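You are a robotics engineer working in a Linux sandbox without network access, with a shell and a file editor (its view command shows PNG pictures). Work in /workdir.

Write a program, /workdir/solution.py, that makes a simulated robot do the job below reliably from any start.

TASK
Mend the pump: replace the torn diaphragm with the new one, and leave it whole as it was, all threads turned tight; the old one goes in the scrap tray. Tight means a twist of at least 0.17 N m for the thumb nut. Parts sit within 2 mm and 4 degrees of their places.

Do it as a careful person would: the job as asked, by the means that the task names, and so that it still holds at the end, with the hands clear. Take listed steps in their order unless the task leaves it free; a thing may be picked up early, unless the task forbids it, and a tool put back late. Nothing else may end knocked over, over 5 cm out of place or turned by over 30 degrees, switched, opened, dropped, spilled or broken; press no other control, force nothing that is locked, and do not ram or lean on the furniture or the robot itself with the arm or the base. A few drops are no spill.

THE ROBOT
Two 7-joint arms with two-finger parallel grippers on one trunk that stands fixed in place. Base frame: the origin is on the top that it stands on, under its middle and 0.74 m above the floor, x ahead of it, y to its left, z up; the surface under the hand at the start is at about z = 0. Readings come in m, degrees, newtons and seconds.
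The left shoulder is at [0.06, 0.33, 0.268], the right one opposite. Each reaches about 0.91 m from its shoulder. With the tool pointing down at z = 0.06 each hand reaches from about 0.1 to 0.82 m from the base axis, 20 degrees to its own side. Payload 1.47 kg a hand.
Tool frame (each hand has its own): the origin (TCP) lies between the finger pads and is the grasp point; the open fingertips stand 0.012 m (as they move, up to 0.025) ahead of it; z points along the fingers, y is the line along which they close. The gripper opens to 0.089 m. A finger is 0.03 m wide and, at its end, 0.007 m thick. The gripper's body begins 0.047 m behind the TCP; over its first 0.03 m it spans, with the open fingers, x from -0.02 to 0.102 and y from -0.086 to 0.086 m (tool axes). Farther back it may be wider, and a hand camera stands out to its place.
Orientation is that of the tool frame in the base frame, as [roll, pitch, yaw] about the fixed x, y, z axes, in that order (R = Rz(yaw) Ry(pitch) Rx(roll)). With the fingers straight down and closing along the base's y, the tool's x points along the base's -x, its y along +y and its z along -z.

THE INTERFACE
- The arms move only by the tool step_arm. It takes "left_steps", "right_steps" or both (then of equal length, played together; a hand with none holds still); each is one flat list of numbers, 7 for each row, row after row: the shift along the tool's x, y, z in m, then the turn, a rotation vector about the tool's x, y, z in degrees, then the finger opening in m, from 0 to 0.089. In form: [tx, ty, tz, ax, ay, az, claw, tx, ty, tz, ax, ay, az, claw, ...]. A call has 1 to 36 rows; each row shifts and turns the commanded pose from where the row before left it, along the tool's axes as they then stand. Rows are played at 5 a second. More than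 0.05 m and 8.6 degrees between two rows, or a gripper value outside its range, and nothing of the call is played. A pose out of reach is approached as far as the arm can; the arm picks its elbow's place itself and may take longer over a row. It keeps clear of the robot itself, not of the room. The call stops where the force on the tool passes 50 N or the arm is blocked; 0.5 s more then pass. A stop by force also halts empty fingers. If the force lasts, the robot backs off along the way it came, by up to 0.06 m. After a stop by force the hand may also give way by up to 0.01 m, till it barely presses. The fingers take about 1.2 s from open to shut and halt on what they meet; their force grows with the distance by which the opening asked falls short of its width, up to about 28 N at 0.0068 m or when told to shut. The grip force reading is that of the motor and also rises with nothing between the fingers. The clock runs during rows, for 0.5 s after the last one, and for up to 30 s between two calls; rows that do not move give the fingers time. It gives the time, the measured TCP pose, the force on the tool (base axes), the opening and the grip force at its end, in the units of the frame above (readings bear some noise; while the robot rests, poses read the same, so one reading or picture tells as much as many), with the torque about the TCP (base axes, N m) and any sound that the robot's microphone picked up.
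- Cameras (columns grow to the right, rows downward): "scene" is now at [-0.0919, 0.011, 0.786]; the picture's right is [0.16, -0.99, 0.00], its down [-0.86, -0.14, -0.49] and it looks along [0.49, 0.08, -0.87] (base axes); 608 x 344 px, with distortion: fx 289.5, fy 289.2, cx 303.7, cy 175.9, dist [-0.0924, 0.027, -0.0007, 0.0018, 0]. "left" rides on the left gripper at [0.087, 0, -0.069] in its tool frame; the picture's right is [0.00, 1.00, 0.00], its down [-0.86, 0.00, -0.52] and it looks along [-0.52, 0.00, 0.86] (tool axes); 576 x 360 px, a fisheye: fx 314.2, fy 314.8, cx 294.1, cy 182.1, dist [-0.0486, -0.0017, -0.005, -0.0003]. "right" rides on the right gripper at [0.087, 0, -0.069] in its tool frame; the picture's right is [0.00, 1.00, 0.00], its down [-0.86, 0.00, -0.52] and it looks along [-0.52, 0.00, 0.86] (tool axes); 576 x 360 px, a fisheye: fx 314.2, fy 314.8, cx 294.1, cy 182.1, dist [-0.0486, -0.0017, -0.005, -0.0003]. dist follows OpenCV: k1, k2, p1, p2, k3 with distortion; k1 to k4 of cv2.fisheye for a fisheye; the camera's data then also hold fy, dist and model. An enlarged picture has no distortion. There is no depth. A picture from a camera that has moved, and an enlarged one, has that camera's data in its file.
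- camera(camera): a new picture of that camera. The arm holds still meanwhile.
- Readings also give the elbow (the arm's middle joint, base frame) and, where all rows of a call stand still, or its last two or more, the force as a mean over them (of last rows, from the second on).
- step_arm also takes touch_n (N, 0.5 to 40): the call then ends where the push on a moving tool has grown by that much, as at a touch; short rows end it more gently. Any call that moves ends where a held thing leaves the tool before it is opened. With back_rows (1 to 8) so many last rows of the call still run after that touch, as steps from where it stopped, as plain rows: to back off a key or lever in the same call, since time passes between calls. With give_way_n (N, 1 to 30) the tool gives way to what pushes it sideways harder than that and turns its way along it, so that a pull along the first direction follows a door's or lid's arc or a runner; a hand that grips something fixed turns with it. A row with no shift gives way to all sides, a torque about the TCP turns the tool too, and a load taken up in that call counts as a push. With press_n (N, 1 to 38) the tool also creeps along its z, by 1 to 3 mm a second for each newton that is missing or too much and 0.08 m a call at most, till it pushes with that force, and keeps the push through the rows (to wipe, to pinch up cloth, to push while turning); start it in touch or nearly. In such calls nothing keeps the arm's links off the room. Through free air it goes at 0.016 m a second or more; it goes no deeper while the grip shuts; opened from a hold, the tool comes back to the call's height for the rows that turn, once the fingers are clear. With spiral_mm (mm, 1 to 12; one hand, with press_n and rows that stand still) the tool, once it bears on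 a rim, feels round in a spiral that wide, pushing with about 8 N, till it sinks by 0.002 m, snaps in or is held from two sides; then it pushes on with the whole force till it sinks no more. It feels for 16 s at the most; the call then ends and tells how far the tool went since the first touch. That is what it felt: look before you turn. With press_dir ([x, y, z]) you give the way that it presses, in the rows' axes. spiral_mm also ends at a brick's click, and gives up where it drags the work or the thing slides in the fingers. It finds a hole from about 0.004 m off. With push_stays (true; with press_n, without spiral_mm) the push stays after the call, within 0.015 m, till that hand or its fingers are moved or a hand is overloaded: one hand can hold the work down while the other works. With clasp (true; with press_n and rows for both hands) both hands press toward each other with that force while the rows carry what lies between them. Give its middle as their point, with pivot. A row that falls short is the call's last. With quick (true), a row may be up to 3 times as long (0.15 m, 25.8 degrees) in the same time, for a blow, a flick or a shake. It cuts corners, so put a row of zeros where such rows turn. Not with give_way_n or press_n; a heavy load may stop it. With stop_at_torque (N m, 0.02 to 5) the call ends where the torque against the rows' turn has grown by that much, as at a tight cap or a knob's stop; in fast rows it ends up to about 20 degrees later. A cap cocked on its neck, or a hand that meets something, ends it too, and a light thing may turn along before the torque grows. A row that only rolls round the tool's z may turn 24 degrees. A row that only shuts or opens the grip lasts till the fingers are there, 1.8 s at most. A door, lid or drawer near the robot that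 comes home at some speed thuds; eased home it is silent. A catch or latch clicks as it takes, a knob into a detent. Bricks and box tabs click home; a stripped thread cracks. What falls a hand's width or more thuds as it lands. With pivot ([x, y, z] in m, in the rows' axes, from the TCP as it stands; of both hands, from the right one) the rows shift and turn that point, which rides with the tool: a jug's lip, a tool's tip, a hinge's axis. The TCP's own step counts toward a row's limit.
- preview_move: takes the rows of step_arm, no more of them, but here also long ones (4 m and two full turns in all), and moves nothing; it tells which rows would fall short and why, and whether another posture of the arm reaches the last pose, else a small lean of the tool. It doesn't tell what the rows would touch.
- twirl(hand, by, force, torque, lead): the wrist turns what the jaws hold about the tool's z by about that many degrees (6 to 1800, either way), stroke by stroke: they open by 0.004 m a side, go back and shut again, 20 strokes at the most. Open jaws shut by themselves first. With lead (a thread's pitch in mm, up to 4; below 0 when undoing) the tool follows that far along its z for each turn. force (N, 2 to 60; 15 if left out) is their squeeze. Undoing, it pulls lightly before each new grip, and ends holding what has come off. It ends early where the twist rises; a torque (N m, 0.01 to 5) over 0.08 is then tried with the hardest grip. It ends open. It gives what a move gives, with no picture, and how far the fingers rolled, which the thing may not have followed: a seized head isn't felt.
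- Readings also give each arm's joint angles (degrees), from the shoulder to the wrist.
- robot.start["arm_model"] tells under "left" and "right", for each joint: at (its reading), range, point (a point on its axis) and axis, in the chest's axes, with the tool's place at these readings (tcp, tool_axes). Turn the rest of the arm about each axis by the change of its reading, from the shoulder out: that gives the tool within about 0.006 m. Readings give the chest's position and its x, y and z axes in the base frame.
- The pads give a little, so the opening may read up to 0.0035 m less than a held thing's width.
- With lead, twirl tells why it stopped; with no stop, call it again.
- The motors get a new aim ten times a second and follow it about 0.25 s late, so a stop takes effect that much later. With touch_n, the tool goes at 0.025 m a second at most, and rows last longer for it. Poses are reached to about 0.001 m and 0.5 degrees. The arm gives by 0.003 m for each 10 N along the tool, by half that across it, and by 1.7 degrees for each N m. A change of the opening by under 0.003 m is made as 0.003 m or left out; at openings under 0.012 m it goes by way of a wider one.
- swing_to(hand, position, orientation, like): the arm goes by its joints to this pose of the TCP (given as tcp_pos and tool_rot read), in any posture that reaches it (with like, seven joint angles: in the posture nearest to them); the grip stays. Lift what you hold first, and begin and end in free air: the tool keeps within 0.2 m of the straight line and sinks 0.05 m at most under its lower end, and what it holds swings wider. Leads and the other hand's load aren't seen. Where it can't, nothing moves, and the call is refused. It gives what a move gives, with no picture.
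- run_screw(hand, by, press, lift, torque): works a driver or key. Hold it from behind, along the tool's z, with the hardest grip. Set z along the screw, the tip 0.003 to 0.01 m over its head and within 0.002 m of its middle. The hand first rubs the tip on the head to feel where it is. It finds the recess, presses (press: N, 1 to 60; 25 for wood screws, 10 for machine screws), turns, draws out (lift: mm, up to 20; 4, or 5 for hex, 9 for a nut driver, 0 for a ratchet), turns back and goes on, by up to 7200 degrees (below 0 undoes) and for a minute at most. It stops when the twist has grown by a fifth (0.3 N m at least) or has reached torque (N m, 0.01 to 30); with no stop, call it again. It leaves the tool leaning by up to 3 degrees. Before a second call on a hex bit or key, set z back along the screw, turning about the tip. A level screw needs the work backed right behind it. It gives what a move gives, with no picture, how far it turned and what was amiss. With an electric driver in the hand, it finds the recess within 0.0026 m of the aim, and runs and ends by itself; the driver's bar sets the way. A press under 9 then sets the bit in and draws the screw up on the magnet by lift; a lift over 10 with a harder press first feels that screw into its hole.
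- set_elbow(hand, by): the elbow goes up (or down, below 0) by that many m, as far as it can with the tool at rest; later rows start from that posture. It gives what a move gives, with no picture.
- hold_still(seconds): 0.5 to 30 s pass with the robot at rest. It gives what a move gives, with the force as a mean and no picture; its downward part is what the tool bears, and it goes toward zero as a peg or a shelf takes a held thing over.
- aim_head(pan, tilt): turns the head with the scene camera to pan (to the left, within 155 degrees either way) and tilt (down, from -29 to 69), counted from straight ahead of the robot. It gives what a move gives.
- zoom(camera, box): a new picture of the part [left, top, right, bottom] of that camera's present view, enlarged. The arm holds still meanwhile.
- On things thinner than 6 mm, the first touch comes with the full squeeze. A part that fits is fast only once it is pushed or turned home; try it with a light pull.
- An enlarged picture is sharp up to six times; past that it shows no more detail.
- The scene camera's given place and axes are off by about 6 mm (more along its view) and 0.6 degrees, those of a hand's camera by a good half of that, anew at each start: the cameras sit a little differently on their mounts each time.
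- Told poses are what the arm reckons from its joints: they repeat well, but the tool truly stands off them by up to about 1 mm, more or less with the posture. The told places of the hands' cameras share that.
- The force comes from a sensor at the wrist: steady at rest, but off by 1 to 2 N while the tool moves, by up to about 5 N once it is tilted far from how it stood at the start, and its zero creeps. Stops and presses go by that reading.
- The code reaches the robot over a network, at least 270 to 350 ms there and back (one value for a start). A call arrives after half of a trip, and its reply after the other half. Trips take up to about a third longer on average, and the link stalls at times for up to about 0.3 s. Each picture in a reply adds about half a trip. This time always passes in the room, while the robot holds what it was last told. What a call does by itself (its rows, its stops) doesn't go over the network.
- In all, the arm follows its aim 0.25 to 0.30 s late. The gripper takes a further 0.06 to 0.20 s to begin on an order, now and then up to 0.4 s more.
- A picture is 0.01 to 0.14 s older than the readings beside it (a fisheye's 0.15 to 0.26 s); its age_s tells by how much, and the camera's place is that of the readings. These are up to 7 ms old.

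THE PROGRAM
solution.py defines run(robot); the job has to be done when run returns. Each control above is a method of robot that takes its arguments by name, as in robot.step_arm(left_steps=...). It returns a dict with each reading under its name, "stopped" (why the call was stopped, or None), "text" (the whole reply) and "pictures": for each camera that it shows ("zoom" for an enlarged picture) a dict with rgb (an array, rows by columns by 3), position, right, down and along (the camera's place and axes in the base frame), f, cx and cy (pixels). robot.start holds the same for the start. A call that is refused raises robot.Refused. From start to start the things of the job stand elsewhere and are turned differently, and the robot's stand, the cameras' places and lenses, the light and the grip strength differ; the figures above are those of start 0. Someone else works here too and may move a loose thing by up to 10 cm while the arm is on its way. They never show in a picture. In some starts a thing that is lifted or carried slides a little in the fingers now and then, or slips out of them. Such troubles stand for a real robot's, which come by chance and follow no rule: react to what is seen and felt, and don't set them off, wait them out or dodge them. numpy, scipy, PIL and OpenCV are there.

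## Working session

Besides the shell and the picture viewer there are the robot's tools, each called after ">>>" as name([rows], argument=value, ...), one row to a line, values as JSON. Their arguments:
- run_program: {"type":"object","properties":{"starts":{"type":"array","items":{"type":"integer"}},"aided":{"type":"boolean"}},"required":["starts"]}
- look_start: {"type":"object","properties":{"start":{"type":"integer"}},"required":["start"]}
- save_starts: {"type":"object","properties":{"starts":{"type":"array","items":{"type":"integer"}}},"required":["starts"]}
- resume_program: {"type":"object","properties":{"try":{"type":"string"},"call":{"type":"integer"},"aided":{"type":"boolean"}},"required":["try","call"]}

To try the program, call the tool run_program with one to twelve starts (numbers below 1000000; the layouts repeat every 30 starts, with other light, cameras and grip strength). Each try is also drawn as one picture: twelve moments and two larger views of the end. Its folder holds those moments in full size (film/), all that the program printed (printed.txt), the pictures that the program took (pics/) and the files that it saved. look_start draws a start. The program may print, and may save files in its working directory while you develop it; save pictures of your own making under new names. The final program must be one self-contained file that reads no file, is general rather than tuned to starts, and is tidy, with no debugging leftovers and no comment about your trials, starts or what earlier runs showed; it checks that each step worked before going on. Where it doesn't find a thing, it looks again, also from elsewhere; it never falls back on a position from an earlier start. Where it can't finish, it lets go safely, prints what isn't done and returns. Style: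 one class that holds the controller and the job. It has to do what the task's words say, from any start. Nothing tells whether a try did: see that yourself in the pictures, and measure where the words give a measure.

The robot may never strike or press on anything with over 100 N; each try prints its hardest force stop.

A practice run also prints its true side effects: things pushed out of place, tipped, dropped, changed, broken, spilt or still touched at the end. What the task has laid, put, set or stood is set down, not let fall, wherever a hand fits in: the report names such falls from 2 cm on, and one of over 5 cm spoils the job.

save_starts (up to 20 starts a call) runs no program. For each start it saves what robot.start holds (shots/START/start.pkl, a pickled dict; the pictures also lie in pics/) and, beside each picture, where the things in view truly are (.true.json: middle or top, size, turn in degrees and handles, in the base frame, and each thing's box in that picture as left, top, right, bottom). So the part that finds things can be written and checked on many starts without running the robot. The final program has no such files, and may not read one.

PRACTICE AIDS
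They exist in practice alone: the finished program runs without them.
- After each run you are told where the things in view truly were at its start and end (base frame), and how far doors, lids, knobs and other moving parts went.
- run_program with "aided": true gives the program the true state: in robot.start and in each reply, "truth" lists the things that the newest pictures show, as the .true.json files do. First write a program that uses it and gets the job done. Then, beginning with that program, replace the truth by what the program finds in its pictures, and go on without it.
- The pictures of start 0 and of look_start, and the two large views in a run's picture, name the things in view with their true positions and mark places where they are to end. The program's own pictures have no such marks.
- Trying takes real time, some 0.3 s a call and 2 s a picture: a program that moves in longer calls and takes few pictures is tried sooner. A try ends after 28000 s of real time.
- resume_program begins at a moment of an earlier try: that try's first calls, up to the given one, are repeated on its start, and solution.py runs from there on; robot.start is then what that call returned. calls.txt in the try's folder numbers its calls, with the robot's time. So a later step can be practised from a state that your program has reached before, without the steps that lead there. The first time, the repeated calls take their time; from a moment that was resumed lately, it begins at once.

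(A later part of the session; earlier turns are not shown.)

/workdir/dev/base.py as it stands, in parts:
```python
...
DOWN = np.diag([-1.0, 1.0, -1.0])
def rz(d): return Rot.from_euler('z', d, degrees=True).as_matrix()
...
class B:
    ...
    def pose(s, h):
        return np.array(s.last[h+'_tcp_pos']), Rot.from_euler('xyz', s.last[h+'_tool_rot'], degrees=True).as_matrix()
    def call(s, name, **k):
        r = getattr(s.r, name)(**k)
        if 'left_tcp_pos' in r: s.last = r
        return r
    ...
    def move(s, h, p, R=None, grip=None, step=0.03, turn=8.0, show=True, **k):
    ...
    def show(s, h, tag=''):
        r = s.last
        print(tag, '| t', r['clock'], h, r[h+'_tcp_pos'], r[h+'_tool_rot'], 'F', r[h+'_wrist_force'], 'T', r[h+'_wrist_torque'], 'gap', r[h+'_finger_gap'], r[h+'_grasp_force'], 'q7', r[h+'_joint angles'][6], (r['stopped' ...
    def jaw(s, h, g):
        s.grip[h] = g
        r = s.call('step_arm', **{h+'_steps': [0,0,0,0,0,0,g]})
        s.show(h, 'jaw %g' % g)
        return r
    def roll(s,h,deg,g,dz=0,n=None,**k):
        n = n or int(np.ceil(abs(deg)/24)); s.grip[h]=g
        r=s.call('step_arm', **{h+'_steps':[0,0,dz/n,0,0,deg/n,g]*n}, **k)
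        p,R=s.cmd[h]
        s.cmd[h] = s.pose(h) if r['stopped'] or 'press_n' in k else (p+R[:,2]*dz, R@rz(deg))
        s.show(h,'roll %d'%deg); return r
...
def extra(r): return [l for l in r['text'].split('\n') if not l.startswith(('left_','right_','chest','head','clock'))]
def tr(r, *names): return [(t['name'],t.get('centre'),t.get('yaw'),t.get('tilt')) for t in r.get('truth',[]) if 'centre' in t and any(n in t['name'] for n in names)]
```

View /workdir/runs/009_start0/film.png

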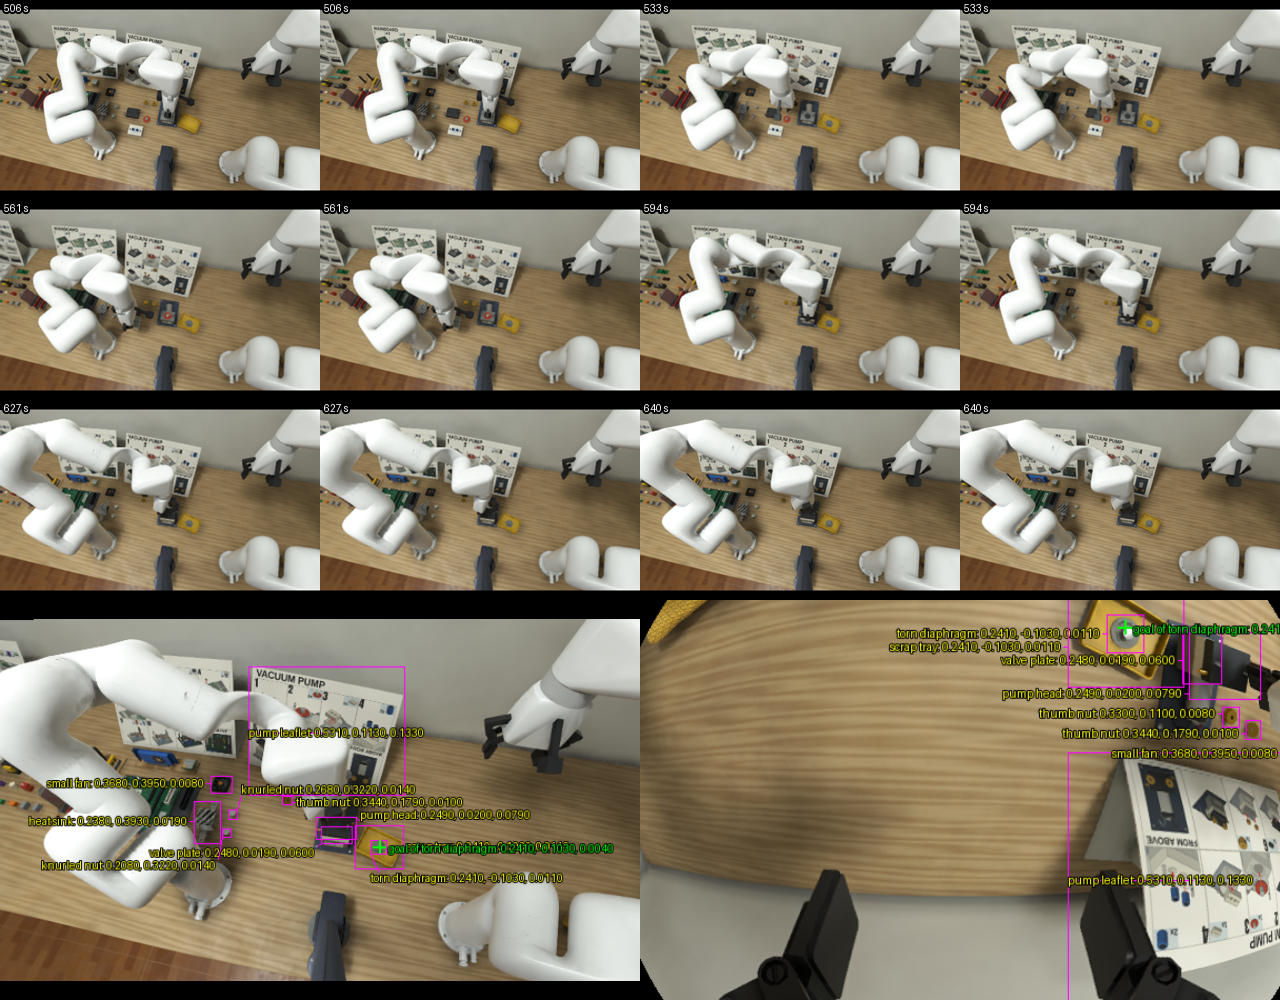

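```bash
cd /workdir; sed -n 205,213p runs/009_start0/calls.txt | tr '\n' ';'; cat > dev/e8.py <<'E'
def run(robot):
    b = B(robot); h='left'
    b.grip['left']=0.075; b.grip['right']=0.089
    def look(box=None,*n):
        r=b.call('zoom',camera=h,box=box) if box else b.call('camera',camera=h)
        if n: print('   ',tr(r,*n))
        return r
    N=DOWN@rz(-150)
    look(None,'thumb')
    b.move(h, [0.331,0.16,0.16], N, grip=0.04)
    look(None,'thumb')
    b.move(h, [0.331,0.16,0.10], N, grip=0.04)
    look(None,'thumb')
    b.move(h, [0.331,0.16,0.06], N, grip=0.04)
    r=look(None,'thumb')
    c=min([t[1] for t in tr(r,'thumb')],key=lambda c:-c[1])
    b.move(h, [c[0],c[1],0.06], N)
    b.move(h, [c[0],c[1],0.029], N, step=0.005,touch_n=4)
    b.jaw(h,0.0)
    b.move(h, [0.331,0.16,0.15], N)
    N=DOWN@rz(-255)
    b.move(h, [0.248,0.049,0.15], DOWN@rz(-200))
    b.move(h, [0.248,0.049,0.133], N)
    look([204,150,384,330],'thumb')
    if b.last['left_finger_gap']<0.02: return
    b.move(h, [0.248,0.049,0.11], N, step=0.001, touch_n=3)
    look([204,150,384,330],'thumb')
    for k in range(10):
        if k<2:
            r=b.roll(h,264,0.0,press_n=4,stop_at_torque=0.08)
        elif k<7:
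            r=b.roll(h,264,0.0,dz=0.00073,stop_at_torque=0.08)
        else:
            r=b.roll(h,264,0.0,dz=0.00073,n=33,stop_at_torque=0.08)
        print(extra(r)[1:])
        look([204,150,384,330],'thumb')
        if r['stopped']: break
        b.jaw(h,0.033)
        b.roll(h,-264,0.033)
        b.jaw(h,0.0)
    for k in range(6):
        r=b.call('hold_still',seconds=0.6); b.show(h,'still')
        if abs(r['left_wrist_torque'][2])>0.25: break
        b.roll(h,5,0.0,n=2)
E
cat dev/base.py dev/e8.py > solution.py
```

```text
205 589.7 s step_arm;206 594.4 s step_arm;207 594.8 s zoom;208 596.5 s step_arm;209 598.0 s step_arm;210 600.4 s step_arm;211 602.3 s step_arm;212 604.1 s step_arm;213 606.8 s step_arm;
```

>>> resume_program(try="009_start0", call=209, aided=true)

```text
start 0: the program ran to its end; ended at 663 s after 40 calls; force stops 0; side effects: pump nut0 is still touched; picture: runs/010_start0/film.png
truly, at the start (base frame, m): new diaphragm middle [0.229, 0.135, 0.007], turned -72.0 degrees; valve plate middle [0.248, 0.02, 0.06], turned -90.0 degrees; pump head middle [0.248, 0.02, 0.079], turned -90.0 degrees; thumb nut middle [0.248, 0.049, 0.095], turned -90.0 degrees; thumb nut middle [0.248, -0.009, 0.095], turned -90.0 degrees; scrap tray top [0.241, -0.103, 0.004], turned -109.0 degrees; pump leaflet middle [0.531, 0.113, 0.133], turned -97.0 degrees; scrap tray middle [0.241, -0.103, 0.011], turned -109.0 degrees; knurled nut middle [0.268, 0.322, 0.014], turned -90.0 degrees; knurled nut middle [0.208, 0.322, 0.014], turned -90.0 degrees; small fan middle [0.368, 0.395, 0.008], turned -90.0 degrees; heat sink middle [0.238, 0.393, 0.019], turned -90.0 degrees
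truly, at the end (base frame, m): valve plate middle [0.248, 0.019, 0.06], turned -90.0 degrees; pump head middle [0.249, 0.02, 0.079], turned -90.0 degrees; thumb nut middle [0.248, 0.049, 0.1], turned 146.0 degrees; thumb nut middle [0.33, 0.11, 0.008], turned 149.0 degrees; torn diaphragm middle [0.241, -0.103, 0.011], turned -90.0 degrees; scrap tray top [0.241, -0.103, 0.004], turned -109.0 degrees; scrap tray middle [0.241, -0.103, 0.011], turned -109.0 degrees; pump leaflet middle [0.531, 0.113, 0.133], turned -97.0 degrees; knurled nut middle [0.268, 0.322, 0.014], turned -90.0 degrees; knurled nut middle [0.208, 0.322, 0.014], turned -90.0 degrees; heat sink middle [0.238, 0.393, 0.019], turned -90.0 degrees; small fan middle [0.368, 0.395, 0.008], turned -90.0 degrees
049, 0.1], 14.0, 0), ('thumb nut', [0.33, 0.11, 0.008], 149.0, 0)]
jaw 0.033 | t 638.8 left [0.2472, 0.0492, 0.121] [-179.7, 0.1, 170.7] F [0.5, 0.1, -0.2] T [-0.03, 0.07, -0.01] gap 0.0332 0.1 q7 -88.2 
roll -264 | t 641.9 left [0.2482, 0.0501, 0.1193] [179.8, -0.2, 75.1] F [0.3, 0.1, -0.1] T [-0.02, 0.04, 0.0] gap 0.0332 0.0 q7 145.3 
jaw 0 | t 643.5 left [0.2482, 0.05, 0.1195] [179.8, -0.2, 74.8] F [0.3, 0.0, 0.3] T [-0.02, 0.06, 0.0] gap 0.024 28.0 q7 145.1 
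roll 264 | t 646.6 left [0.2476, 0.0485, 0.1188] [-179.7, 0.0, -118.5] F [0.6, -0.5, 0.4] T [-0.06, 0.1, -0.03] gap 0.0232 28.6 q7 -24.9 stopped in row 10 (left hand): the torque grew by the amount
['stopped in row 10 (left hand): the torque grew by the amount asked; the commanded pose is now the measured one']
    [('thumb nut', [0.248, 0.049, 0.1], 177.0, 0), ('thumb nut', [0.33, 0.11, 0.008], 149.0, 0)]
still | t 648.4 left [0.2476, 0.0485, 0.1188] [-179.7, 0.0, -118.1] F [0.9, 0.3, 0.1] T [-0.06, 0.07, -0.01] gap 0.0232 28.5 q7 -24.5 
roll 5 | t 649.7 left [0.2476, 0.0485, 0.1188] [-179.7, 0.0, -123.1] F [0.7, 0.1, -0.2] T [-0.02, 0.04, 0.0] gap 0.0232 28.1 q7 -29.1 
still | t 651.1 left [0.2476, 0.0485, 0.1188] [-179.7, 0.0, -123.0] F [0.5, 0.3, -0.1] T [-0.04, 0.07, 0.01] gap 0.0232 28.0 q7 -29.0 
roll 5 | t 652.3 left [0.2475, 0.0486, 0.1188] [-179.8, 0.0, -128.0] F [0.3, 0.5, -0.1] T [-0.05, 0.09, 0.02] gap 0.0232 27.9 q7 -33.6 
still | t 653.7 left [0.2475, 0.0486, 0.1188] [-179.7, -0.1, -128.0] F [0.3, 0.3, -0.2] T [-0.07, 0.08, 0.02] gap 0.0232 27.8 q7 -33.6 
roll 5 | t 655.0 left [0.2475, 0.0486, 0.1188] [-179.7, -0.1, -133.2] F [0.2, 0.1, 0.3] T [-0.06, 0.06, -0.01] gap 0.0232 27.5 q7 -37.8 
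still | t 656.3 left [0.2475, 0.0486, 0.1188] [-179.7, -0.1, -133.1] F [0.4, 0.8, 0.3] T [-0.07, 0.07, 0.01] gap 0.0232 27.8 q7 -37.8 
roll 5 | t 657.6 left [0.2475, 0.0486, 0.1187] [-179.7, -0.1, -137.8] F [0.2, 0.5, 0.0] T [-0.05, 0.07, 0.0] gap 0.0232 27.9 q7 -42.1 
still | t 659.0 left [0.2475, 0.0486, 0.1187] [-179.7, -0.1, -137.8] F [0.3, 0.4, 0.3] T [-0.07, 0.06, 0.01] gap 0.0232 27.7 q7 -42.0 
roll 5 | t 660.2 left [0.2474, 0.0487, 0.1187] [-179.7, 0.0, -143.3] F [0.2, 0.9, 0.0] T [-0.05, 0.05, 0.0] gap 0.0232 27.7 q7 -47.0 
still | t 661.6 left [0.2474, 0.0487, 0.1187] [-179.7, 0.0, -143.2] F [0.3, 0.4, 0.0] T [-0.04, 0.05, 0.02] gap 0.0232 28.0 q7 -46.9 
roll 5 | t 662.9 left [0.2474, 0.0487, 0.1187] [-179.6, 0.0, -148.0] F [0.4, 0.6, -0.1] T [-0.07, 0.03, 0.01] gap 0.0232 27.9 q7 -50.9
```

```bash
cd /workdir; d=$(ls -d runs/* | tail -1); cat $d/printed.txt | cut -c1-200 | grep -vE "^move.*[0-9] $|^jaw|^roll -|^\[\]" | head -60
```

```text
    [('thumb nut', [0.331, 0.16, 0.008], 94.0, 0), ('thumb nut', [0.33, 0.11, 0.008], 149.0, 0)]
    [('thumb nut', [0.331, 0.16, 0.008], 94.0, 0), ('thumb nut', [0.33, 0.11, 0.008], 149.0, 0)]
    [('thumb nut', [0.331, 0.16, 0.008], 94.0, 0), ('thumb nut', [0.33, 0.11, 0.008], 149.0, 0)]
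    [('thumb nut', [0.376, 0.24, 0.008], 90.0, 0), ('thumb nut', [0.33, 0.11, 0.008], 149.0, 0)]
    [('thumb nut', [0.249, 0.05, 0.111], -166.0, 0), ('thumb nut', [0.33, 0.11, 0.008], 149.0, 0)]
move [0.248 0.049 0.11 ] | t 620.5 left [0.2485, 0.0505, 0.1269] [179.7, 0.2, 74.7] F [0.0, -0.2, 0.0] T [-0.08, 0.04, 0.0] gap 0.024 27.7 q7 161.9 stopped in row 7 (left hand): the force on the tool 
    [('thumb nut', [0.249, 0.05, 0.105], -167.0, 1), ('thumb nut', [0.33, 0.11, 0.008], 149.0, 0)]
roll 264 | t 625.0 left [0.2466, 0.0491, 0.1224] [-179.8, 0.0, 170.4] F [-3.1, -2.6, 2.9] T [-0.18, 0.04, 0.01] gap 0.0232 27.9 q7 -84.2 
    [('thumb nut', [0.248, 0.049, 0.101], -78.0, 0), ('thumb nut', [0.33, 0.11, 0.008], 149.0, 0)]
roll 264 | t 636.5 left [0.2472, 0.0492, 0.121] [-179.7, 0.1, 170.8] F [-1.7, -0.5, 4.8] T [0.01, 0.1, 0.01] gap 0.0232 28.1 q7 -88.4 
    [('thumb nut', [0.248, 0.049, 0.1], 14.0, 0), ('thumb nut', [0.33, 0.11, 0.008], 149.0, 0)]
roll 264 | t 646.6 left [0.2476, 0.0485, 0.1188] [-179.7, 0.0, -118.5] F [0.6, -0.5, 0.4] T [-0.06, 0.1, -0.03] gap 0.0232 28.6 q7 -24.9 stopped in row 10 (left hand): the torque grew by the amount
['stopped in row 10 (left hand): the torque grew by the amount asked; the commanded pose is now the measured one']
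    [('thumb nut', [0.248, 0.049, 0.1], 177.0, 0), ('thumb nut', [0.33, 0.11, 0.008], 149.0, 0)]
still | t 648.4 left [0.2476, 0.0485, 0.1188] [-179.7, 0.0, -118.1] F [0.9, 0.3, 0.1] T [-0.06, 0.07, -0.01] gap 0.0232 28.5 q7 -24.5 
roll 5 | t 649.7 left [0.2476, 0.0485, 0.1188] [-179.7, 0.0, -123.1] F [0.7, 0.1, -0.2] T [-0.02, 0.04, 0.0] gap 0.0232 28.1 q7 -29.1 
still | t 651.1 left [0.2476, 0.0485, 0.1188] [-179.7, 0.0, -123.0] F [0.5, 0.3, -0.1] T [-0.04, 0.07, 0.01] gap 0.0232 28.0 q7 -29.0 
roll 5 | t 652.3 left [0.2475, 0.0486, 0.1188] [-179.8, 0.0, -128.0] F [0.3, 0.5, -0.1] T [-0.05, 0.09, 0.02] gap 0.0232 27.9 q7 -33.6 
still | t 653.7 left [0.2475, 0.0486, 0.1188] [-179.7, -0.1, -128.0] F [0.3, 0.3, -0.2] T [-0.07, 0.08, 0.02] gap 0.0232 27.8 q7 -33.6 
roll 5 | t 655.0 left [0.2475, 0.0486, 0.1188] [-179.7, -0.1, -133.2] F [0.2, 0.1, 0.3] T [-0.06, 0.06, -0.01] gap 0.0232 27.5 q7 -37.8 
still | t 656.3 left [0.2475, 0.0486, 0.1188] [-179.7, -0.1, -133.1] F [0.4, 0.8, 0.3] T [-0.07, 0.07, 0.01] gap 0.0232 27.8 q7 -37.8 
roll 5 | t 657.6 left [0.2475, 0.0486, 0.1187] [-179.7, -0.1, -137.8] F [0.2, 0.5, 0.0] T [-0.05, 0.07, 0.0] gap 0.0232 27.9 q7 -42.1 
still | t 659.0 left [0.2475, 0.0486, 0.1187] [-179.7, -0.1, -137.8] F [0.3, 0.4, 0.3] T [-0.07, 0.06, 0.01] gap 0.0232 27.7 q7 -42.0 
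roll 5 | t 660.2 left [0.2474, 0.0487, 0.1187] [-179.7, 0.0, -143.3] F [0.2, 0.9, 0.0] T [-0.05, 0.05, 0.0] gap 0.0232 27.7 q7 -47.0 
still | t 661.6 left [0.2474, 0.0487, 0.1187] [-179.7, 0.0, -143.2] F [0.3, 0.4, 0.0] T [-0.04, 0.05, 0.02] gap 0.0232 28.0 q7 -46.9 
roll 5 | t 662.9 left [0.2474, 0.0487, 0.1187] [-179.6, 0.0, -148.0] F [0.4, 0.6, -0.1] T [-0.07, 0.03, 0.01] gap 0.0232 27.9 q7 -50.9 
```

```bash
cd /workdir; tail -1 runs/010_start0/calls.txt; cat > dev/e9.py <<'E'
def run(robot):
    b = B(robot); h='left'
    b.grip['left']=0.0; b.grip['right']=0.089
    def look(box=None,*n):
        r=b.call('zoom',camera=h,box=box) if box else b.call('camera',camera=h)
        if n: print('   ',tr(r,*n)[0])
        return r
    N=DOWN@rz(-255)
    b.jaw(h,0.033)
    b.roll(h,-223,0.033)
    z=0.121
    for k in range(10):
        b.move(h,[0.248,0.049,z],N)
        b.jaw(h,0.0)
        if k<4:
            r=b.roll(h,288,0.0,dz=0.0008,stop_at_torque=0.12)
        else:
            r=b.roll(h,288,0.0,dz=0.0008,n=36,stop_at_torque=0.1)
        z-=0.0008
        look([204,150,384,330],'thumb')
        if r['stopped']: break
        b.jaw(h,0.033)
        b.roll(h,-288,0.033)
    for k in range(12):
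        r=b.call('step_arm',left_steps=[0]*21); b.show(h,'still')
        if abs(r['left_wrist_torque'][2])>0.6: break
        b.roll(h,4,0.0,n=1)
        print(extra(r)[1:])
    look([204,150,384,330],'thumb')
E
cat dev/base.py dev/e9.py > solution.py
```

```text
249 662.9 s step_arm
```

>>> resume_program(try="010_start0", call=249, aided=true)

```text
start 0: the program ran to its end; ended at 764 s after 61 calls; force stops 0; side effects: pump nut0 is still touched; picture: runs/011_start0/film.png
truly, at the start (base frame, m): new diaphragm middle [0.229, 0.135, 0.007], turned -72.0 degrees; valve plate middle [0.248, 0.02, 0.06], turned -90.0 degrees; pump head middle [0.248, 0.02, 0.079], turned -90.0 degrees; thumb nut middle [0.248, 0.049, 0.095], turned -90.0 degrees; thumb nut middle [0.248, -0.009, 0.095], turned -90.0 degrees; scrap tray top [0.241, -0.103, 0.004], turned -109.0 degrees; pump leaflet middle [0.531, 0.113, 0.133], turned -97.0 degrees; scrap tray middle [0.241, -0.103, 0.011], turned -109.0 degrees; knurled nut middle [0.268, 0.322, 0.014], turned -90.0 degrees; knurled nut middle [0.208, 0.322, 0.014], turned -90.0 degrees; small fan middle [0.368, 0.395, 0.008], turned -90.0 degrees; heat sink middle [0.238, 0.393, 0.019], turned -90.0 degrees
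truly, at the end (base frame, m): valve plate middle [0.248, 0.019, 0.06], turned -90.0 degrees; pump head middle [0.249, 0.02, 0.079], turned -90.0 degrees; thumb nut middle [0.248, 0.049, 0.095], turned 103.0 degrees; thumb nut middle [0.33, 0.11, 0.008], turned 149.0 degrees; torn diaphragm middle [0.241, -0.103, 0.011], turned -90.0 degrees; scrap tray top [0.241, -0.103, 0.004], turned -109.0 degrees; scrap tray middle [0.241, -0.103, 0.011], turned -109.0 degrees; pump leaflet middle [0.531, 0.113, 0.133], turned -97.0 degrees; knurled nut middle [0.268, 0.322, 0.014], turned -90.0 degrees; knurled nut middle [0.208, 0.322, 0.014], turned -90.0 degrees; heat sink middle [0.238, 0.393, 0.019], turned -90.0 degrees; small fan middle [0.368, 0.395, 0.008], turned -90.0 degrees
p 0.0232 27.9 q7 118.3 
[]
still | t 742.5 left [0.2481, 0.0487, 0.1166] [-179.9, -0.2, 46.2] F [-1.1, 2.5, 3.5] T [-0.07, 0.16, 0.18] gap 0.0232 28.0 q7 118.0 
roll 4 | t 743.5 left [0.2481, 0.0487, 0.1166] [-179.9, -0.2, 42.7] F [-0.5, 1.8, 1.7] T [-0.12, 0.13, 0.36] gap 0.0232 27.6 q7 114.7 
[]
still | t 744.9 left [0.2481, 0.0487, 0.1166] [-179.9, -0.2, 42.4] F [-1.1, 2.4, 3.0] T [-0.15, 0.15, 0.18] gap 0.0232 28.4 q7 114.4 
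roll 4 | t 745.9 left [0.2482, 0.0487, 0.1166] [-179.9, -0.2, 39.0] F [0.7, -1.2, -0.1] T [0.08, 0.07, 0.38] gap 0.0232 27.6 q7 111.3 
[]
still | t 747.3 left [0.2482, 0.0487, 0.1166] [-179.9, -0.2, 38.4] F [1.4, -1.2, -0.2] T [0.19, 0.1, 0.18] gap 0.0232 27.5 q7 110.7 
roll 4 | t 748.4 left [0.2482, 0.0487, 0.1166] [-179.9, -0.2, 35.0] F [-0.3, 1.3, 0.7] T [-0.19, 0.06, 0.47] gap 0.0236 27.4 q7 107.5 
[]
still | t 749.9 left [0.2482, 0.0487, 0.1166] [-179.9, -0.2, 34.5] F [1.2, -1.3, -0.2] T [0.21, 0.06, 0.16] gap 0.0236 28.1 q7 107.1 
roll 4 | t 750.9 left [0.2484, 0.0488, 0.1165] [-179.9, -0.2, 30.6] F [0.6, 0.3, 0.1] T [0.02, 0.09, 0.38] gap 0.024 28.0 q7 103.4 
[]
still | t 752.3 left [0.2484, 0.0488, 0.1165] [-179.9, -0.2, 30.3] F [0.7, 1.0, 0.8] T [-0.18, 0.06, 0.17] gap 0.024 28.1 q7 103.1 
roll 4 | t 753.4 left [0.2484, 0.0488, 0.1165] [-179.9, -0.2, 26.7] F [0.5, 0.4, 0.0] T [-0.11, 0.06, 0.33] gap 0.0244 27.5 q7 99.7 
[]
still | t 754.8 left [0.2484, 0.0488, 0.1165] [-179.9, -0.2, 26.4] F [-0.4, 1.7, 1.9] T [-0.15, 0.14, 0.19] gap 0.0244 27.5 q7 99.4 
roll 4 | t 755.9 left [0.2486, 0.0488, 0.1164] [-179.9, -0.2, 22.7] F [1.2, -0.6, 0.1] T [0.02, 0.09, 0.31] gap 0.0248 27.7 q7 95.9 
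[]
still | t 757.4 left [0.2485, 0.0488, 0.1164] [-179.9, -0.2, 22.4] F [1.3, -0.9, 0.0] T [0.15, 0.07, 0.13] gap 0.0248 27.5 q7 95.7 
roll 4 | t 758.4 left [0.2487, 0.0488, 0.1164] [-179.9, -0.3, 18.6] F [0.6, 0.0, 0.1] T [-0.01, 0.07, 0.29] gap 0.0248 27.5 q7 93.0 
[]
still | t 759.8 left [0.2487, 0.0488, 0.1164] [-179.9, -0.3, 18.3] F [0.1, 1.6, 2.3] T [-0.03, 0.13, 0.2] gap 0.0248 28.2 q7 92.8 
roll 4 | t 760.8 left [0.2482, 0.0486, 0.1164] [-179.9, 0.1, 14.4] F [0.2, -0.1, 0.1] T [0.0, 0.03, 0.22] gap 0.0248 27.6 q7 88.7 
[]
still | t 762.3 left [0.2482, 0.0486, 0.1164] [-179.9, 0.2, 14.2] F [-1.6, 1.2, 1.6] T [-0.03, 0.13, 0.16] gap 0.0248 27.8 q7 88.4 
roll 4 | t 763.3 left [0.2484, 0.0486, 0.1163] [-179.9, 0.2, 10.6] F [0.4, -0.2, -0.1] T [0.01, 0.02, 0.17] gap 0.0248 28.0 q7 85.1 
[]
    ('thumb nut', [0.248, 0.049, 0.095], 103.0, 0)
```

```bash
cd /workdir; d=$(ls -d runs/* | tail -1); cat $d/printed.txt | cut -c1-180 | grep -vE "^move.*[0-9] $|^jaw|^roll -|^\[\]|^roll 4" | head -60
```

```text
roll 288 | t 673.2 left [0.2476, 0.0491, 0.1199] [-180.0, 0.1, 146.7] F [-1.6, 0.1, 0.2] T [-0.09, 0.1, 0.02] gap 0.0232 28.0 q7 -110.3 
    ('thumb nut', [0.248, 0.049, 0.099], -145.0, 0)
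roll 288 | t 685.1 left [0.2477, 0.049, 0.1191] [179.9, -0.2, 146.6] F [-2.9, 0.0, 0.8] T [-0.17, 0.13, 0.01] gap 0.0248 28.8 q7 -110.6 
    ('thumb nut', [0.248, 0.049, 0.098], -72.0, 0)
roll 288 | t 696.7 left [0.2478, 0.0489, 0.1176] [179.9, 0.2, 147.0] F [0.2, 0.4, -0.2] T [0.02, -0.01, 0.01] gap 0.0244 28.2 q7 -110.0 
    ('thumb nut', [0.248, 0.049, 0.097], -1.0, 0)
roll 288 | t 708.0 left [0.2477, 0.0492, 0.1161] [179.9, 0.0, 146.8] F [-0.7, -0.5, 0.4] T [0.01, 0.07, -0.02] gap 0.0232 28.3 q7 -110.3 
    ('thumb nut', [0.248, 0.049, 0.096], 78.0, 0)
roll 288 | t 723.9 left [0.2475, 0.0492, 0.1152] [-180.0, 0.0, 146.7] F [-2.7, -1.0, 0.0] T [0.0, 0.03, -0.02] gap 0.0248 28.0 q7 -110.4 
    ('thumb nut', [0.248, 0.049, 0.096], 150.0, 0)
roll 288 | t 733.2 left [0.2481, 0.0488, 0.1166] [-179.9, -0.2, 57.9] F [-0.1, 0.6, 0.1] T [-0.12, 0.08, -0.01] gap 0.0232 27.4 q7 129.1 stopped in row 4 (left hand): the torque gr
    ('thumb nut', [0.248, 0.049, 0.095], 127.0, 0)
still | t 735.0 left [0.2481, 0.0488, 0.1166] [-179.9, -0.2, 58.0] F [0.5, -0.8, -0.2] T [-0.09, 0.05, 0.03] gap 0.0232 27.7 q7 129.2 
still | t 737.5 left [0.2481, 0.0488, 0.1166] [-179.9, -0.2, 54.0] F [0.5, -0.2, 0.0] T [-0.08, 0.0, -0.04] gap 0.0232 27.8 q7 125.4 
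still | t 740.0 left [0.2481, 0.0487, 0.1166] [-179.9, -0.2, 50.1] F [-0.7, 2.1, 2.8] T [-0.03, 0.19, 0.19] gap 0.0232 28.2 q7 121.7 
still | t 742.5 left [0.2481, 0.0487, 0.1166] [-179.9, -0.2, 46.2] F [-1.1, 2.5, 3.5] T [-0.07, 0.16, 0.18] gap 0.0232 28.0 q7 118.0 
still | t 744.9 left [0.2481, 0.0487, 0.1166] [-179.9, -0.2, 42.4] F [-1.1, 2.4, 3.0] T [-0.15, 0.15, 0.18] gap 0.0232 28.4 q7 114.4 
still | t 747.3 left [0.2482, 0.0487, 0.1166] [-179.9, -0.2, 38.4] F [1.4, -1.2, -0.2] T [0.19, 0.1, 0.18] gap 0.0232 27.5 q7 110.7 
still | t 749.9 left [0.2482, 0.0487, 0.1166] [-179.9, -0.2, 34.5] F [1.2, -1.3, -0.2] T [0.21, 0.06, 0.16] gap 0.0236 28.1 q7 107.1 
still | t 752.3 left [0.2484, 0.0488, 0.1165] [-179.9, -0.2, 30.3] F [0.7, 1.0, 0.8] T [-0.18, 0.06, 0.17] gap 0.024 28.1 q7 103.1 
still | t 754.8 left [0.2484, 0.0488, 0.1165] [-179.9, -0.2, 26.4] F [-0.4, 1.7, 1.9] T [-0.15, 0.14, 0.19] gap 0.0244 27.5 q7 99.4 
still | t 757.4 left [0.2485, 0.0488, 0.1164] [-179.9, -0.2, 22.4] F [1.3, -0.9, 0.0] T [0.15, 0.07, 0.13] gap 0.0248 27.5 q7 95.7 
still | t 759.8 left [0.2487, 0.0488, 0.1164] [-179.9, -0.3, 18.3] F [0.1, 1.6, 2.3] T [-0.03, 0.13, 0.2] gap 0.0248 28.2 q7 92.8 
still | t 762.3 left [0.2482, 0.0486, 0.1164] [-179.9, 0.2, 14.2] F [-1.6, 1.2, 1.6] T [-0.03, 0.13, 0.16] gap 0.0248 27.8 q7 88.4 
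    ('thumb nut', [0.248, 0.049, 0.095], 103.0, 0)
```

```bash
cd /workdir; grep -n "733.2\|733.5\|733.6" runs/011_start0/calls.txt; cat > dev/e10.py <<'E'
def run(robot):
    b = B(robot); h='left'
    b.grip['left']=0.0; b.grip['right']=0.089
    def yaw():
        r=b.call('zoom',camera=h,box=[234,200,354,320]); print('      nut',tr(r,'thumb')[0][2])
    def still():
        r=b.call('hold_still',seconds=0.5); b.show(h,'  still')
    yaw()
    for t in (0.15,0.22,0.28):
        r=b.roll(h,40,0.0,n=20,stop_at_torque=t); still(); yaw()
        b.jaw(h,0.033); b.jaw(h,0.0)
    for k in range(7):
        b.roll(h,-4,0.0,n=1); yaw()
    b.jaw(h,0.033)
    r = b.call('twirl', hand='left', by=180, lead=1.0, force=30, torque=0.25); b.show(h,'twirl'); print(extra(r)); yaw()
    b.cmd[h]=b.pose(h)
    b.jaw(h,0.0)
    for k in range(5):
        b.roll(h,3,0.0,n=1); yaw()
E
cat dev/base.py dev/e10.py > solution.py
```

```text
284:284 733.2 s step_arm
285:285 733.5 s zoom
```

>>> resume_program(try="011_start0", call=285, aided=true)

```text
start 0: the program ran to its end; ended at 788 s after 44 calls; force stops 0; side effects: pump nut0 is still touched; picture: runs/012_start0/film.png
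truly, at the start (base frame, m): new diaphragm middle [0.229, 0.135, 0.007], turned -72.0 degrees; valve plate middle [0.248, 0.02, 0.06], turned -90.0 degrees; pump head middle [0.248, 0.02, 0.079], turned -90.0 degrees; thumb nut middle [0.248, 0.049, 0.095], turned -90.0 degrees; thumb nut middle [0.248, -0.009, 0.095], turned -90.0 degrees; scrap tray top [0.241, -0.103, 0.004], turned -109.0 degrees; pump leaflet middle [0.531, 0.113, 0.133], turned -97.0 degrees; scrap tray middle [0.241, -0.103, 0.011], turned -109.0 degrees; knurled nut middle [0.268, 0.322, 0.014], turned -90.0 degrees; knurled nut middle [0.208, 0.322, 0.014], turned -90.0 degrees; small fan middle [0.368, 0.395, 0.008], turned -90.0 degrees; heat sink middle [0.238, 0.393, 0.019], turned -90.0 degrees
truly, at the end (base frame, m): valve plate middle [0.248, 0.019, 0.06], turned -90.0 degrees; pump head middle [0.249, 0.02, 0.079], turned -90.0 degrees; thumb nut middle [0.248, 0.049, 0.095], turned 103.0 degrees; thumb nut middle [0.33, 0.11, 0.008], turned 149.0 degrees; torn diaphragm middle [0.241, -0.103, 0.011], turned -90.0 degrees; scrap tray top [0.241, -0.103, 0.004], turned -109.0 degrees; scrap tray middle [0.241, -0.103, 0.011], turned -109.0 degrees; pump leaflet middle [0.531, 0.113, 0.133], turned -97.0 degrees; knurled nut middle [0.268, 0.322, 0.014], turned -90.0 degrees; knurled nut middle [0.208, 0.322, 0.014], turned -90.0 degrees; heat sink middle [0.238, 0.393, 0.019], turned -90.0 degrees; small fan middle [0.368, 0.395, 0.008], turned -90.0 degrees
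q7 120.4 
jaw 0 | t 753.1 left [0.2482, 0.0488, 0.1165] [180.0, 0.0, 49.2] F [0.9, -0.4, -0.1] T [0.08, 0.04, -0.07] gap 0.0232 27.9 q7 120.4 
roll -4 | t 754.1 left [0.2482, 0.0488, 0.1165] [-180.0, 0.0, 52.9] F [1.2, -0.3, 0.0] T [0.05, -0.03, -0.15] gap 0.0232 28.0 q7 123.7 
      nut 121.0
roll -4 | t 755.6 left [0.2482, 0.0488, 0.1165] [-179.9, 0.0, 57.0] F [0.6, -0.2, 0.0] T [-0.07, 0.05, -0.18] gap 0.0232 28.1 q7 127.3 
      nut 125.0
roll -4 | t 757.1 left [0.2482, 0.0488, 0.1165] [-179.9, 0.0, 61.1] F [0.0, 0.3, 0.5] T [-0.14, 0.01, -0.14] gap 0.0232 27.6 q7 131.0 
      nut 129.0
roll -4 | t 758.6 left [0.2481, 0.0488, 0.1166] [-179.9, 0.0, 65.2] F [0.2, -0.3, 0.1] T [-0.01, 0.04, -0.11] gap 0.0232 28.5 q7 134.6 
      nut 133.0
roll -4 | t 760.2 left [0.2481, 0.0489, 0.1166] [-180.0, 0.0, 69.4] F [0.6, 1.2, 1.2] T [-0.1, 0.16, 0.03] gap 0.0232 27.6 q7 138.4 
      nut 137.0
roll -4 | t 761.7 left [0.2481, 0.0489, 0.1166] [-180.0, 0.1, 73.4] F [0.3, 1.1, 1.1] T [-0.15, 0.12, -0.06] gap 0.0232 27.6 q7 142.0 
      nut 141.0
roll -4 | t 763.2 left [0.2481, 0.0489, 0.1166] [180.0, 0.1, 77.2] F [1.0, -0.2, -0.1] T [0.07, 0.03, 0.0] gap 0.0232 27.7 q7 146.2 
      nut 145.0
jaw 0.033 | t 765.1 left [0.2481, 0.0489, 0.1165] [180.0, 0.1, 77.2] F [0.4, 0.3, 0.0] T [-0.05, 0.06, 0.0] gap 0.0332 0.1 q7 146.2 
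twirl | t 778.4 left [0.2482, 0.0489, 0.1163] [180.0, 0.1, 39.3] F [0.4, 0.4, 0.0] T [-0.08, 0.05, 0.0] gap 0.0352 0.0 q7 109.6 the twist at the wrist rose to the torque asked for
['fingers rolled: 26.0', 'strokes: 2', 'stopped: the twist at the wrist rose to the torque asked for']
      nut 106.0
jaw 0 | t 780.3 left [0.2482, 0.0488, 0.1163] [180.0, 0.1, 39.3] F [0.4, 0.6, 0.3] T [-0.15, 0.2, -0.07] gap 0.0232 27.7 q7 109.6 
roll 3 | t 781.3 left [0.2484, 0.049, 0.1163] [180.0, 0.1, 36.9] F [0.4, 0.0, -0.1] T [-0.04, 0.07, 0.41] gap 0.0232 27.8 q7 107.2 
      nut 106.0
roll 3 | t 782.8 left [0.2486, 0.0491, 0.1163] [-180.0, 0.1, 34.1] F [0.2, 0.1, 0.4] T [0.02, 0.06, 0.51] gap 0.0236 27.7 q7 104.5 
      nut 104.0
roll 3 | t 784.3 left [0.2487, 0.0491, 0.1163] [-180.0, 0.1, 31.1] F [0.0, 0.2, 0.2] T [-0.06, 0.05, 0.42] gap 0.024 27.9 q7 101.7 
      nut 104.0
roll 3 | t 785.8 left [0.2486, 0.0493, 0.1161] [180.0, 0.1, 27.7] F [0.0, 0.8, 0.2] T [-0.09, 0.07, 0.38] gap 0.024 28.2 q7 98.5 
      nut 103.0
roll 3 | t 787.2 left [0.2487, 0.0493, 0.1161] [-179.9, 0.0, 24.9] F [0.4, 0.9, 0.2] T [-0.16, 0.03, 0.31] gap 0.0244 27.5 q7 95.9 
      nut 103.0
```

```bash
cd /workdir; d=$(ls -d runs/* | tail -1); cat $d/printed.txt | cut -c1-190 | grep -vE "^jaw" | head -18
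```

```text
      nut 127.0
roll 40 | t 735.3 left [0.2482, 0.0489, 0.1167] [-179.9, -0.2, 56.8] F [0.8, 0.5, 0.2] T [-0.07, 0.09, -0.17] gap 0.0232 27.6 q7 127.9 stopped in row 3 (left hand): the torque grew by the am
  still | t 736.6 left [0.2482, 0.0489, 0.1167] [-179.9, -0.2, 57.0] F [0.6, -0.1, -0.2] T [-0.12, 0.04, -0.15] gap 0.0232 28.5 q7 128.1 
      nut 126.0
roll 40 | t 742.6 left [0.2482, 0.0489, 0.1166] [-179.9, -0.1, 50.0] F [0.4, 0.7, 0.8] T [0.02, 0.05, -0.07] gap 0.0232 27.5 q7 121.4 stopped in row 5 (left hand): the torque grew by the amo
  still | t 743.9 left [0.2482, 0.0489, 0.1166] [-179.9, -0.1, 50.1] F [0.5, 0.6, 0.6] T [-0.08, 0.05, -0.05] gap 0.0232 27.8 q7 121.5 
      nut 119.0
roll 40 | t 748.4 left [0.2482, 0.0488, 0.1166] [-179.9, -0.1, 48.7] F [0.8, 0.5, 0.4] T [-0.09, 0.08, -0.23] gap 0.0232 27.8 q7 120.1 stopped in row 3 (left hand): the torque grew by the am
  still | t 749.8 left [0.2482, 0.0488, 0.1166] [-179.9, 0.0, 49.1] F [0.4, 0.3, 0.2] T [-0.18, 0.15, -0.1] gap 0.0232 27.3 q7 120.3 
      nut 117.0
roll -4 | t 754.1 left [0.2482, 0.0488, 0.1165] [-180.0, 0.0, 52.9] F [1.2, -0.3, 0.0] T [0.05, -0.03, -0.15] gap 0.0232 28.0 q7 123.7 
      nut 121.0
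roll -4 | t 755.6 left [0.2482, 0.0488, 0.1165] [-179.9, 0.0, 57.0] F [0.6, -0.2, 0.0] T [-0.07, 0.05, -0.18] gap 0.0232 28.1 q7 127.3 
      nut 125.0
roll -4 | t 757.1 left [0.2482, 0.0488, 0.1165] [-179.9, 0.0, 61.1] F [0.0, 0.3, 0.5] T [-0.14, 0.01, -0.14] gap 0.0232 27.6 q7 131.0 
      nut 129.0
roll -4 | t 758.6 left [0.2481, 0.0488, 0.1166] [-179.9, 0.0, 65.2] F [0.2, -0.3, 0.1] T [-0.01, 0.04, -0.11] gap 0.0232 28.5 q7 134.6 
      nut 133.0
```

```bash
cd /workdir; cat > t1.py <<'E'
import pickle,numpy as np,cv2
from scipy.spatial.transform import Rotation as Rot
np.set_printoptions(precision=4,suppress=True,linewidth=200)
ims=[]
for s in range(30):
    d=pickle.load(open(f'shots/{s}/start.pkl','rb'))
    if s<6:
      for h in ('left','right'):
        p=d['pictures'][h]; R=Rot.from_euler('xyz',d[h+'_tool_rot'],degrees=True).as_matrix()
        print(s,h,R.T@(p['position']-d[h+'_tcp_pos']),R.T@p['along'],R.T@p['right'],p['f'],p['cx'],p['cy'],p['rgb'].shape,d[h+'_finger_gap'])
      p=d['pictures']['scene']; print('   ',p['position'],p['f'],p['cx'],p['cy'],p['rgb'].shape)
    p=d['pictures']['scene']
    xs,ys=np.meshgrid(np.arange(0.55,-0.05,-0.003),np.arange(0.36,-0.36,-0.003),indexing='ij')
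    P=np.stack([xs,ys,0*xs],-1).reshape(-1,3)
    C=np.stack([p['right'],p['down'],p['along']]); Q=(P-p['position'])@C.T
    uv,_=cv2.projectPoints(Q,np.zeros(3),np.zeros(3),np.array([[p['f'],0,p['cx']],[0,p['fy'],p['cy']],[0,0,1]]),p['dist'])
    uv=uv.reshape(xs.shape+(2,)).astype(np.float32)
    im=cv2.remap(p['rgb'][...,::-1].copy(),uv[...,0],uv[...,1],1); cv2.putText(im,str(s),(3,14),0,0.5,(0,0,255),1); ims.append(im)
cv2.imwrite('pics/m.png',np.vstack([np.hstack(ims[i:i+6]) for i in range(0,30,6)]))
E
python3 t1.py
```

```text
0 left [ 0.0862 -0.0002 -0.0704] [-0.5177 -0.001   0.8555] [0.0016 1.     0.0021] 314.2 294.1 182.1 (360, 576, 3) 0.0888
0 right [ 0.0861  0.0001 -0.0688] [-0.5178 -0.0011  0.8555] [0.0016 1.     0.0024] 314.2 294.1 182.1 (360, 576, 3) 0.0888
    [-0.0919  0.011   0.786 ] 289.5 303.7 175.9 (344, 608, 3)
1 left [ 0.0865  0.0001 -0.0702] [-0.5166  0.0005  0.8562] [ 0.001  1.    -0.   ] 314.2 294.1 182.1 (360, 576, 3) 0.0887
1 right [ 0.087   0.0006 -0.069 ] [-0.5165  0.0006  0.8563] [-0.      1.     -0.0007] 314.2 294.1 182.1 (360, 576, 3) 0.0887
    [-0.0932  0.0041  0.784 ] 261.6 303.7 175.9 (344, 608, 3)
2 left [ 0.0872  0.     -0.0698] [-0.5177  0.0005  0.8555] [0.002  1.     0.0008] 314.2 294.1 182.1 (360, 576, 3) 0.0888
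2 right [ 0.0874  0.0003 -0.0693] [-0.5175  0.0001  0.8557] [0.0016 1.     0.0009] 314.2 294.1 182.1 (360, 576, 3) 0.0888
    [-0.0965  0.0074  0.7814] 293.6 303.7 175.9 (344, 608, 3)
3 left [ 0.0865 -0.0002 -0.07  ] [-0.518   0.0006  0.8554] [-0.0004  1.     -0.0009] 314.2 294.1 182.1 (360, 576, 3) 0.0887
3 right [ 0.0861 -0.0004 -0.069 ] [-0.5176  0.0009  0.8556] [ 0.0003  1.     -0.0009] 314.2 294.1 182.1 (360, 576, 3) 0.0887
    [-0.0918 -0.0143  0.7865] 234.6 303.7 175.9 (344, 608, 3)
4 left [ 0.0869 -0.0004 -0.0703] [-0.517  -0.0003  0.8559] [0.0009 1.     0.001 ] 314.2 294.1 182.1 (360, 576, 3) 0.0889
4 right [ 0.0872 -0.0008 -0.069 ] [-0.5168 -0.0008  0.856 ] [0.0008 1.     0.0013] 314.2 294.1 182.1 (360, 576, 3) 0.0889
    [-0.0939  0.0029  0.7833] 315.3 303.7 175.9 (344, 608, 3)
5 left [ 0.0865 -0.     -0.0701] [-0.5171  0.0007  0.856 ] [-0.0012  1.     -0.0015] 314.2 294.1 182.1 (360, 576, 3) 0.0888
5 right [ 0.086   0.0004 -0.069 ] [-0.5165  0.0004  0.8563] [-0.0009  1.     -0.0011] 314.2 294.1 182.1 (360, 576, 3) 0.0888
    [-0.0946 -0.0051  0.7827] 238.1 303.7 175.9 (344, 608, 3)
```

View /workdir/pics/m.png

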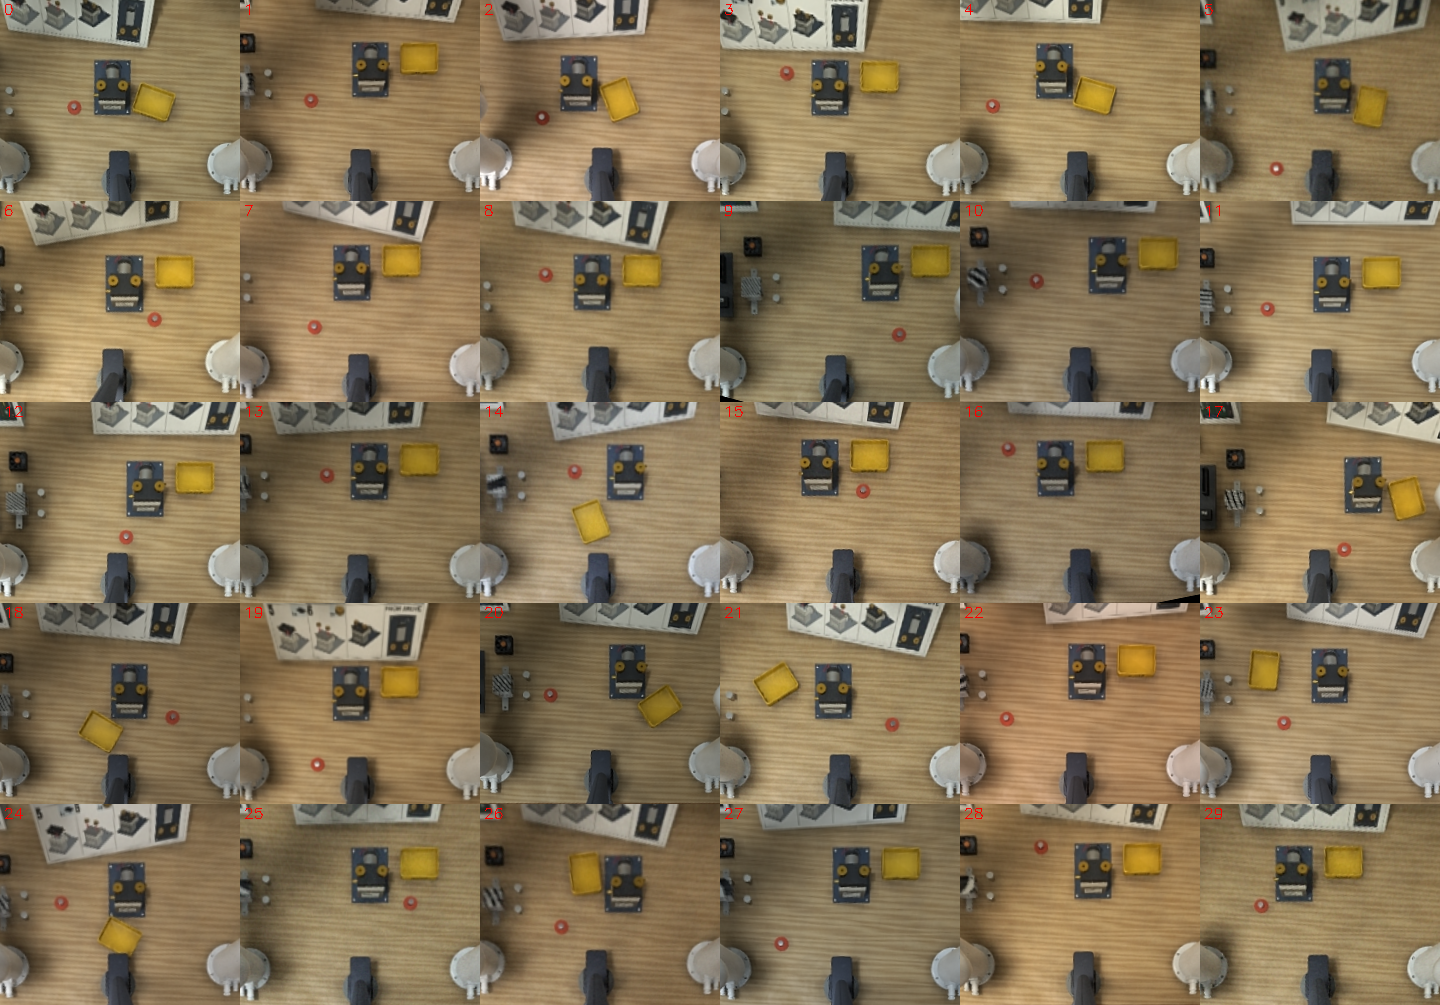

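```bash
cd /workdir; cat > dev/log.py <<'E'


_real_run = run
def run(robot):
    import pickle
    log = []
    class Spy:
        start = robot.start
        Refused = robot.Refused
        last = robot.start
        def __getattr__(self, name):
            def f(**k):
                r = getattr(robot, name)(**k)
                if 'left_tcp_pos' in r: Spy.last = r
                for c, p in (r.get('pictures') or {}).items():
                    q = dict(p); q['rgb'] = cv2.imencode('.png', p['rgb'])[1]
                    log.append(dict(cam=k.get('camera'), pic=q, truth=r.get('truth'), read={a: b for a, b in Spy.last.items() if a not in ('pictures', 'text', 'truth', 'arm_model')}))
                return r
            return f
    try:
        _real_run(Spy())
    finally:
        pickle.dump(log, open('log.pkl', 'wb'))
E
cat > dev/e11.py <<'E'
def run(robot):
    b = B(robot)
    P=np.array([0.298,-0.03,0])
    b.move('left',[0.33,0.42,0.35],DOWN)
    b.move('right',[0.33,-0.42,0.35],DOWN)
    b.call('zoom',camera='scene',box=[200,110,420,290])
    for h,yaws in (('right',(0,90,180,-70)),('left',(0,-90,-180,70))):
        b.move(h,P+[0,0,0.3],DOWN)
        for y in yaws:
            for z in (0.2,0.145):
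                if y in(-70,70) and z==0.2: b.move(h,P+[0,0,z],DOWN@rz(-y*1.2))
                b.move(h,P+[0,0,z],DOWN@rz(y))
                b.call('hold_still',seconds=0.5); b.show(h,'  still')
                b.call('zoom',camera=h,box=[144,20,444,320])
        # reach map
        b.move(h,P+[0,0,0.2],DOWN)
        for x,y in [(0.042,0.136),(0.076,0.121),(0.135,0.178),(0.187,0.179),(0.234,0.255),(0.157,-0.184),(0.1,-0.072),(0.147,-0.024),(0.144,-0.007),(0.414,0.126),(0.368,-0.275),(0.2,-0.2),(0.2,0.2)]:
            out=[]
            for a in (0,90,-90):
                c=b.cmd[h]
                rows=b.rows(h,[x,y,0.15],DOWN@rz(a),0.03,step=0.05,turn=20)
                b.cmd[h]=(np.array([x,y,0.15]),DOWN@rz(a))
                rows+=b.rows(h,[x,y,0.028],DOWN@rz(a),0.03)
                b.cmd[h]=c
                t=b.call('preview_move',**{h+'_steps':[float(v) for r in rows for v in r]})
                out.append(t['text'][:150] if 'short' in t['text'] else 'ok')
            print(h,x,y,out)
        print(t)
        b.move(h,P+[0,0,0.3],DOWN)
        b.move(h,[0.33,0.42 if h=='left' else -0.42,0.35],DOWN)
E
cat dev/base.py dev/e11.py dev/log.py > solution.py
```

```text
(no output)
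```

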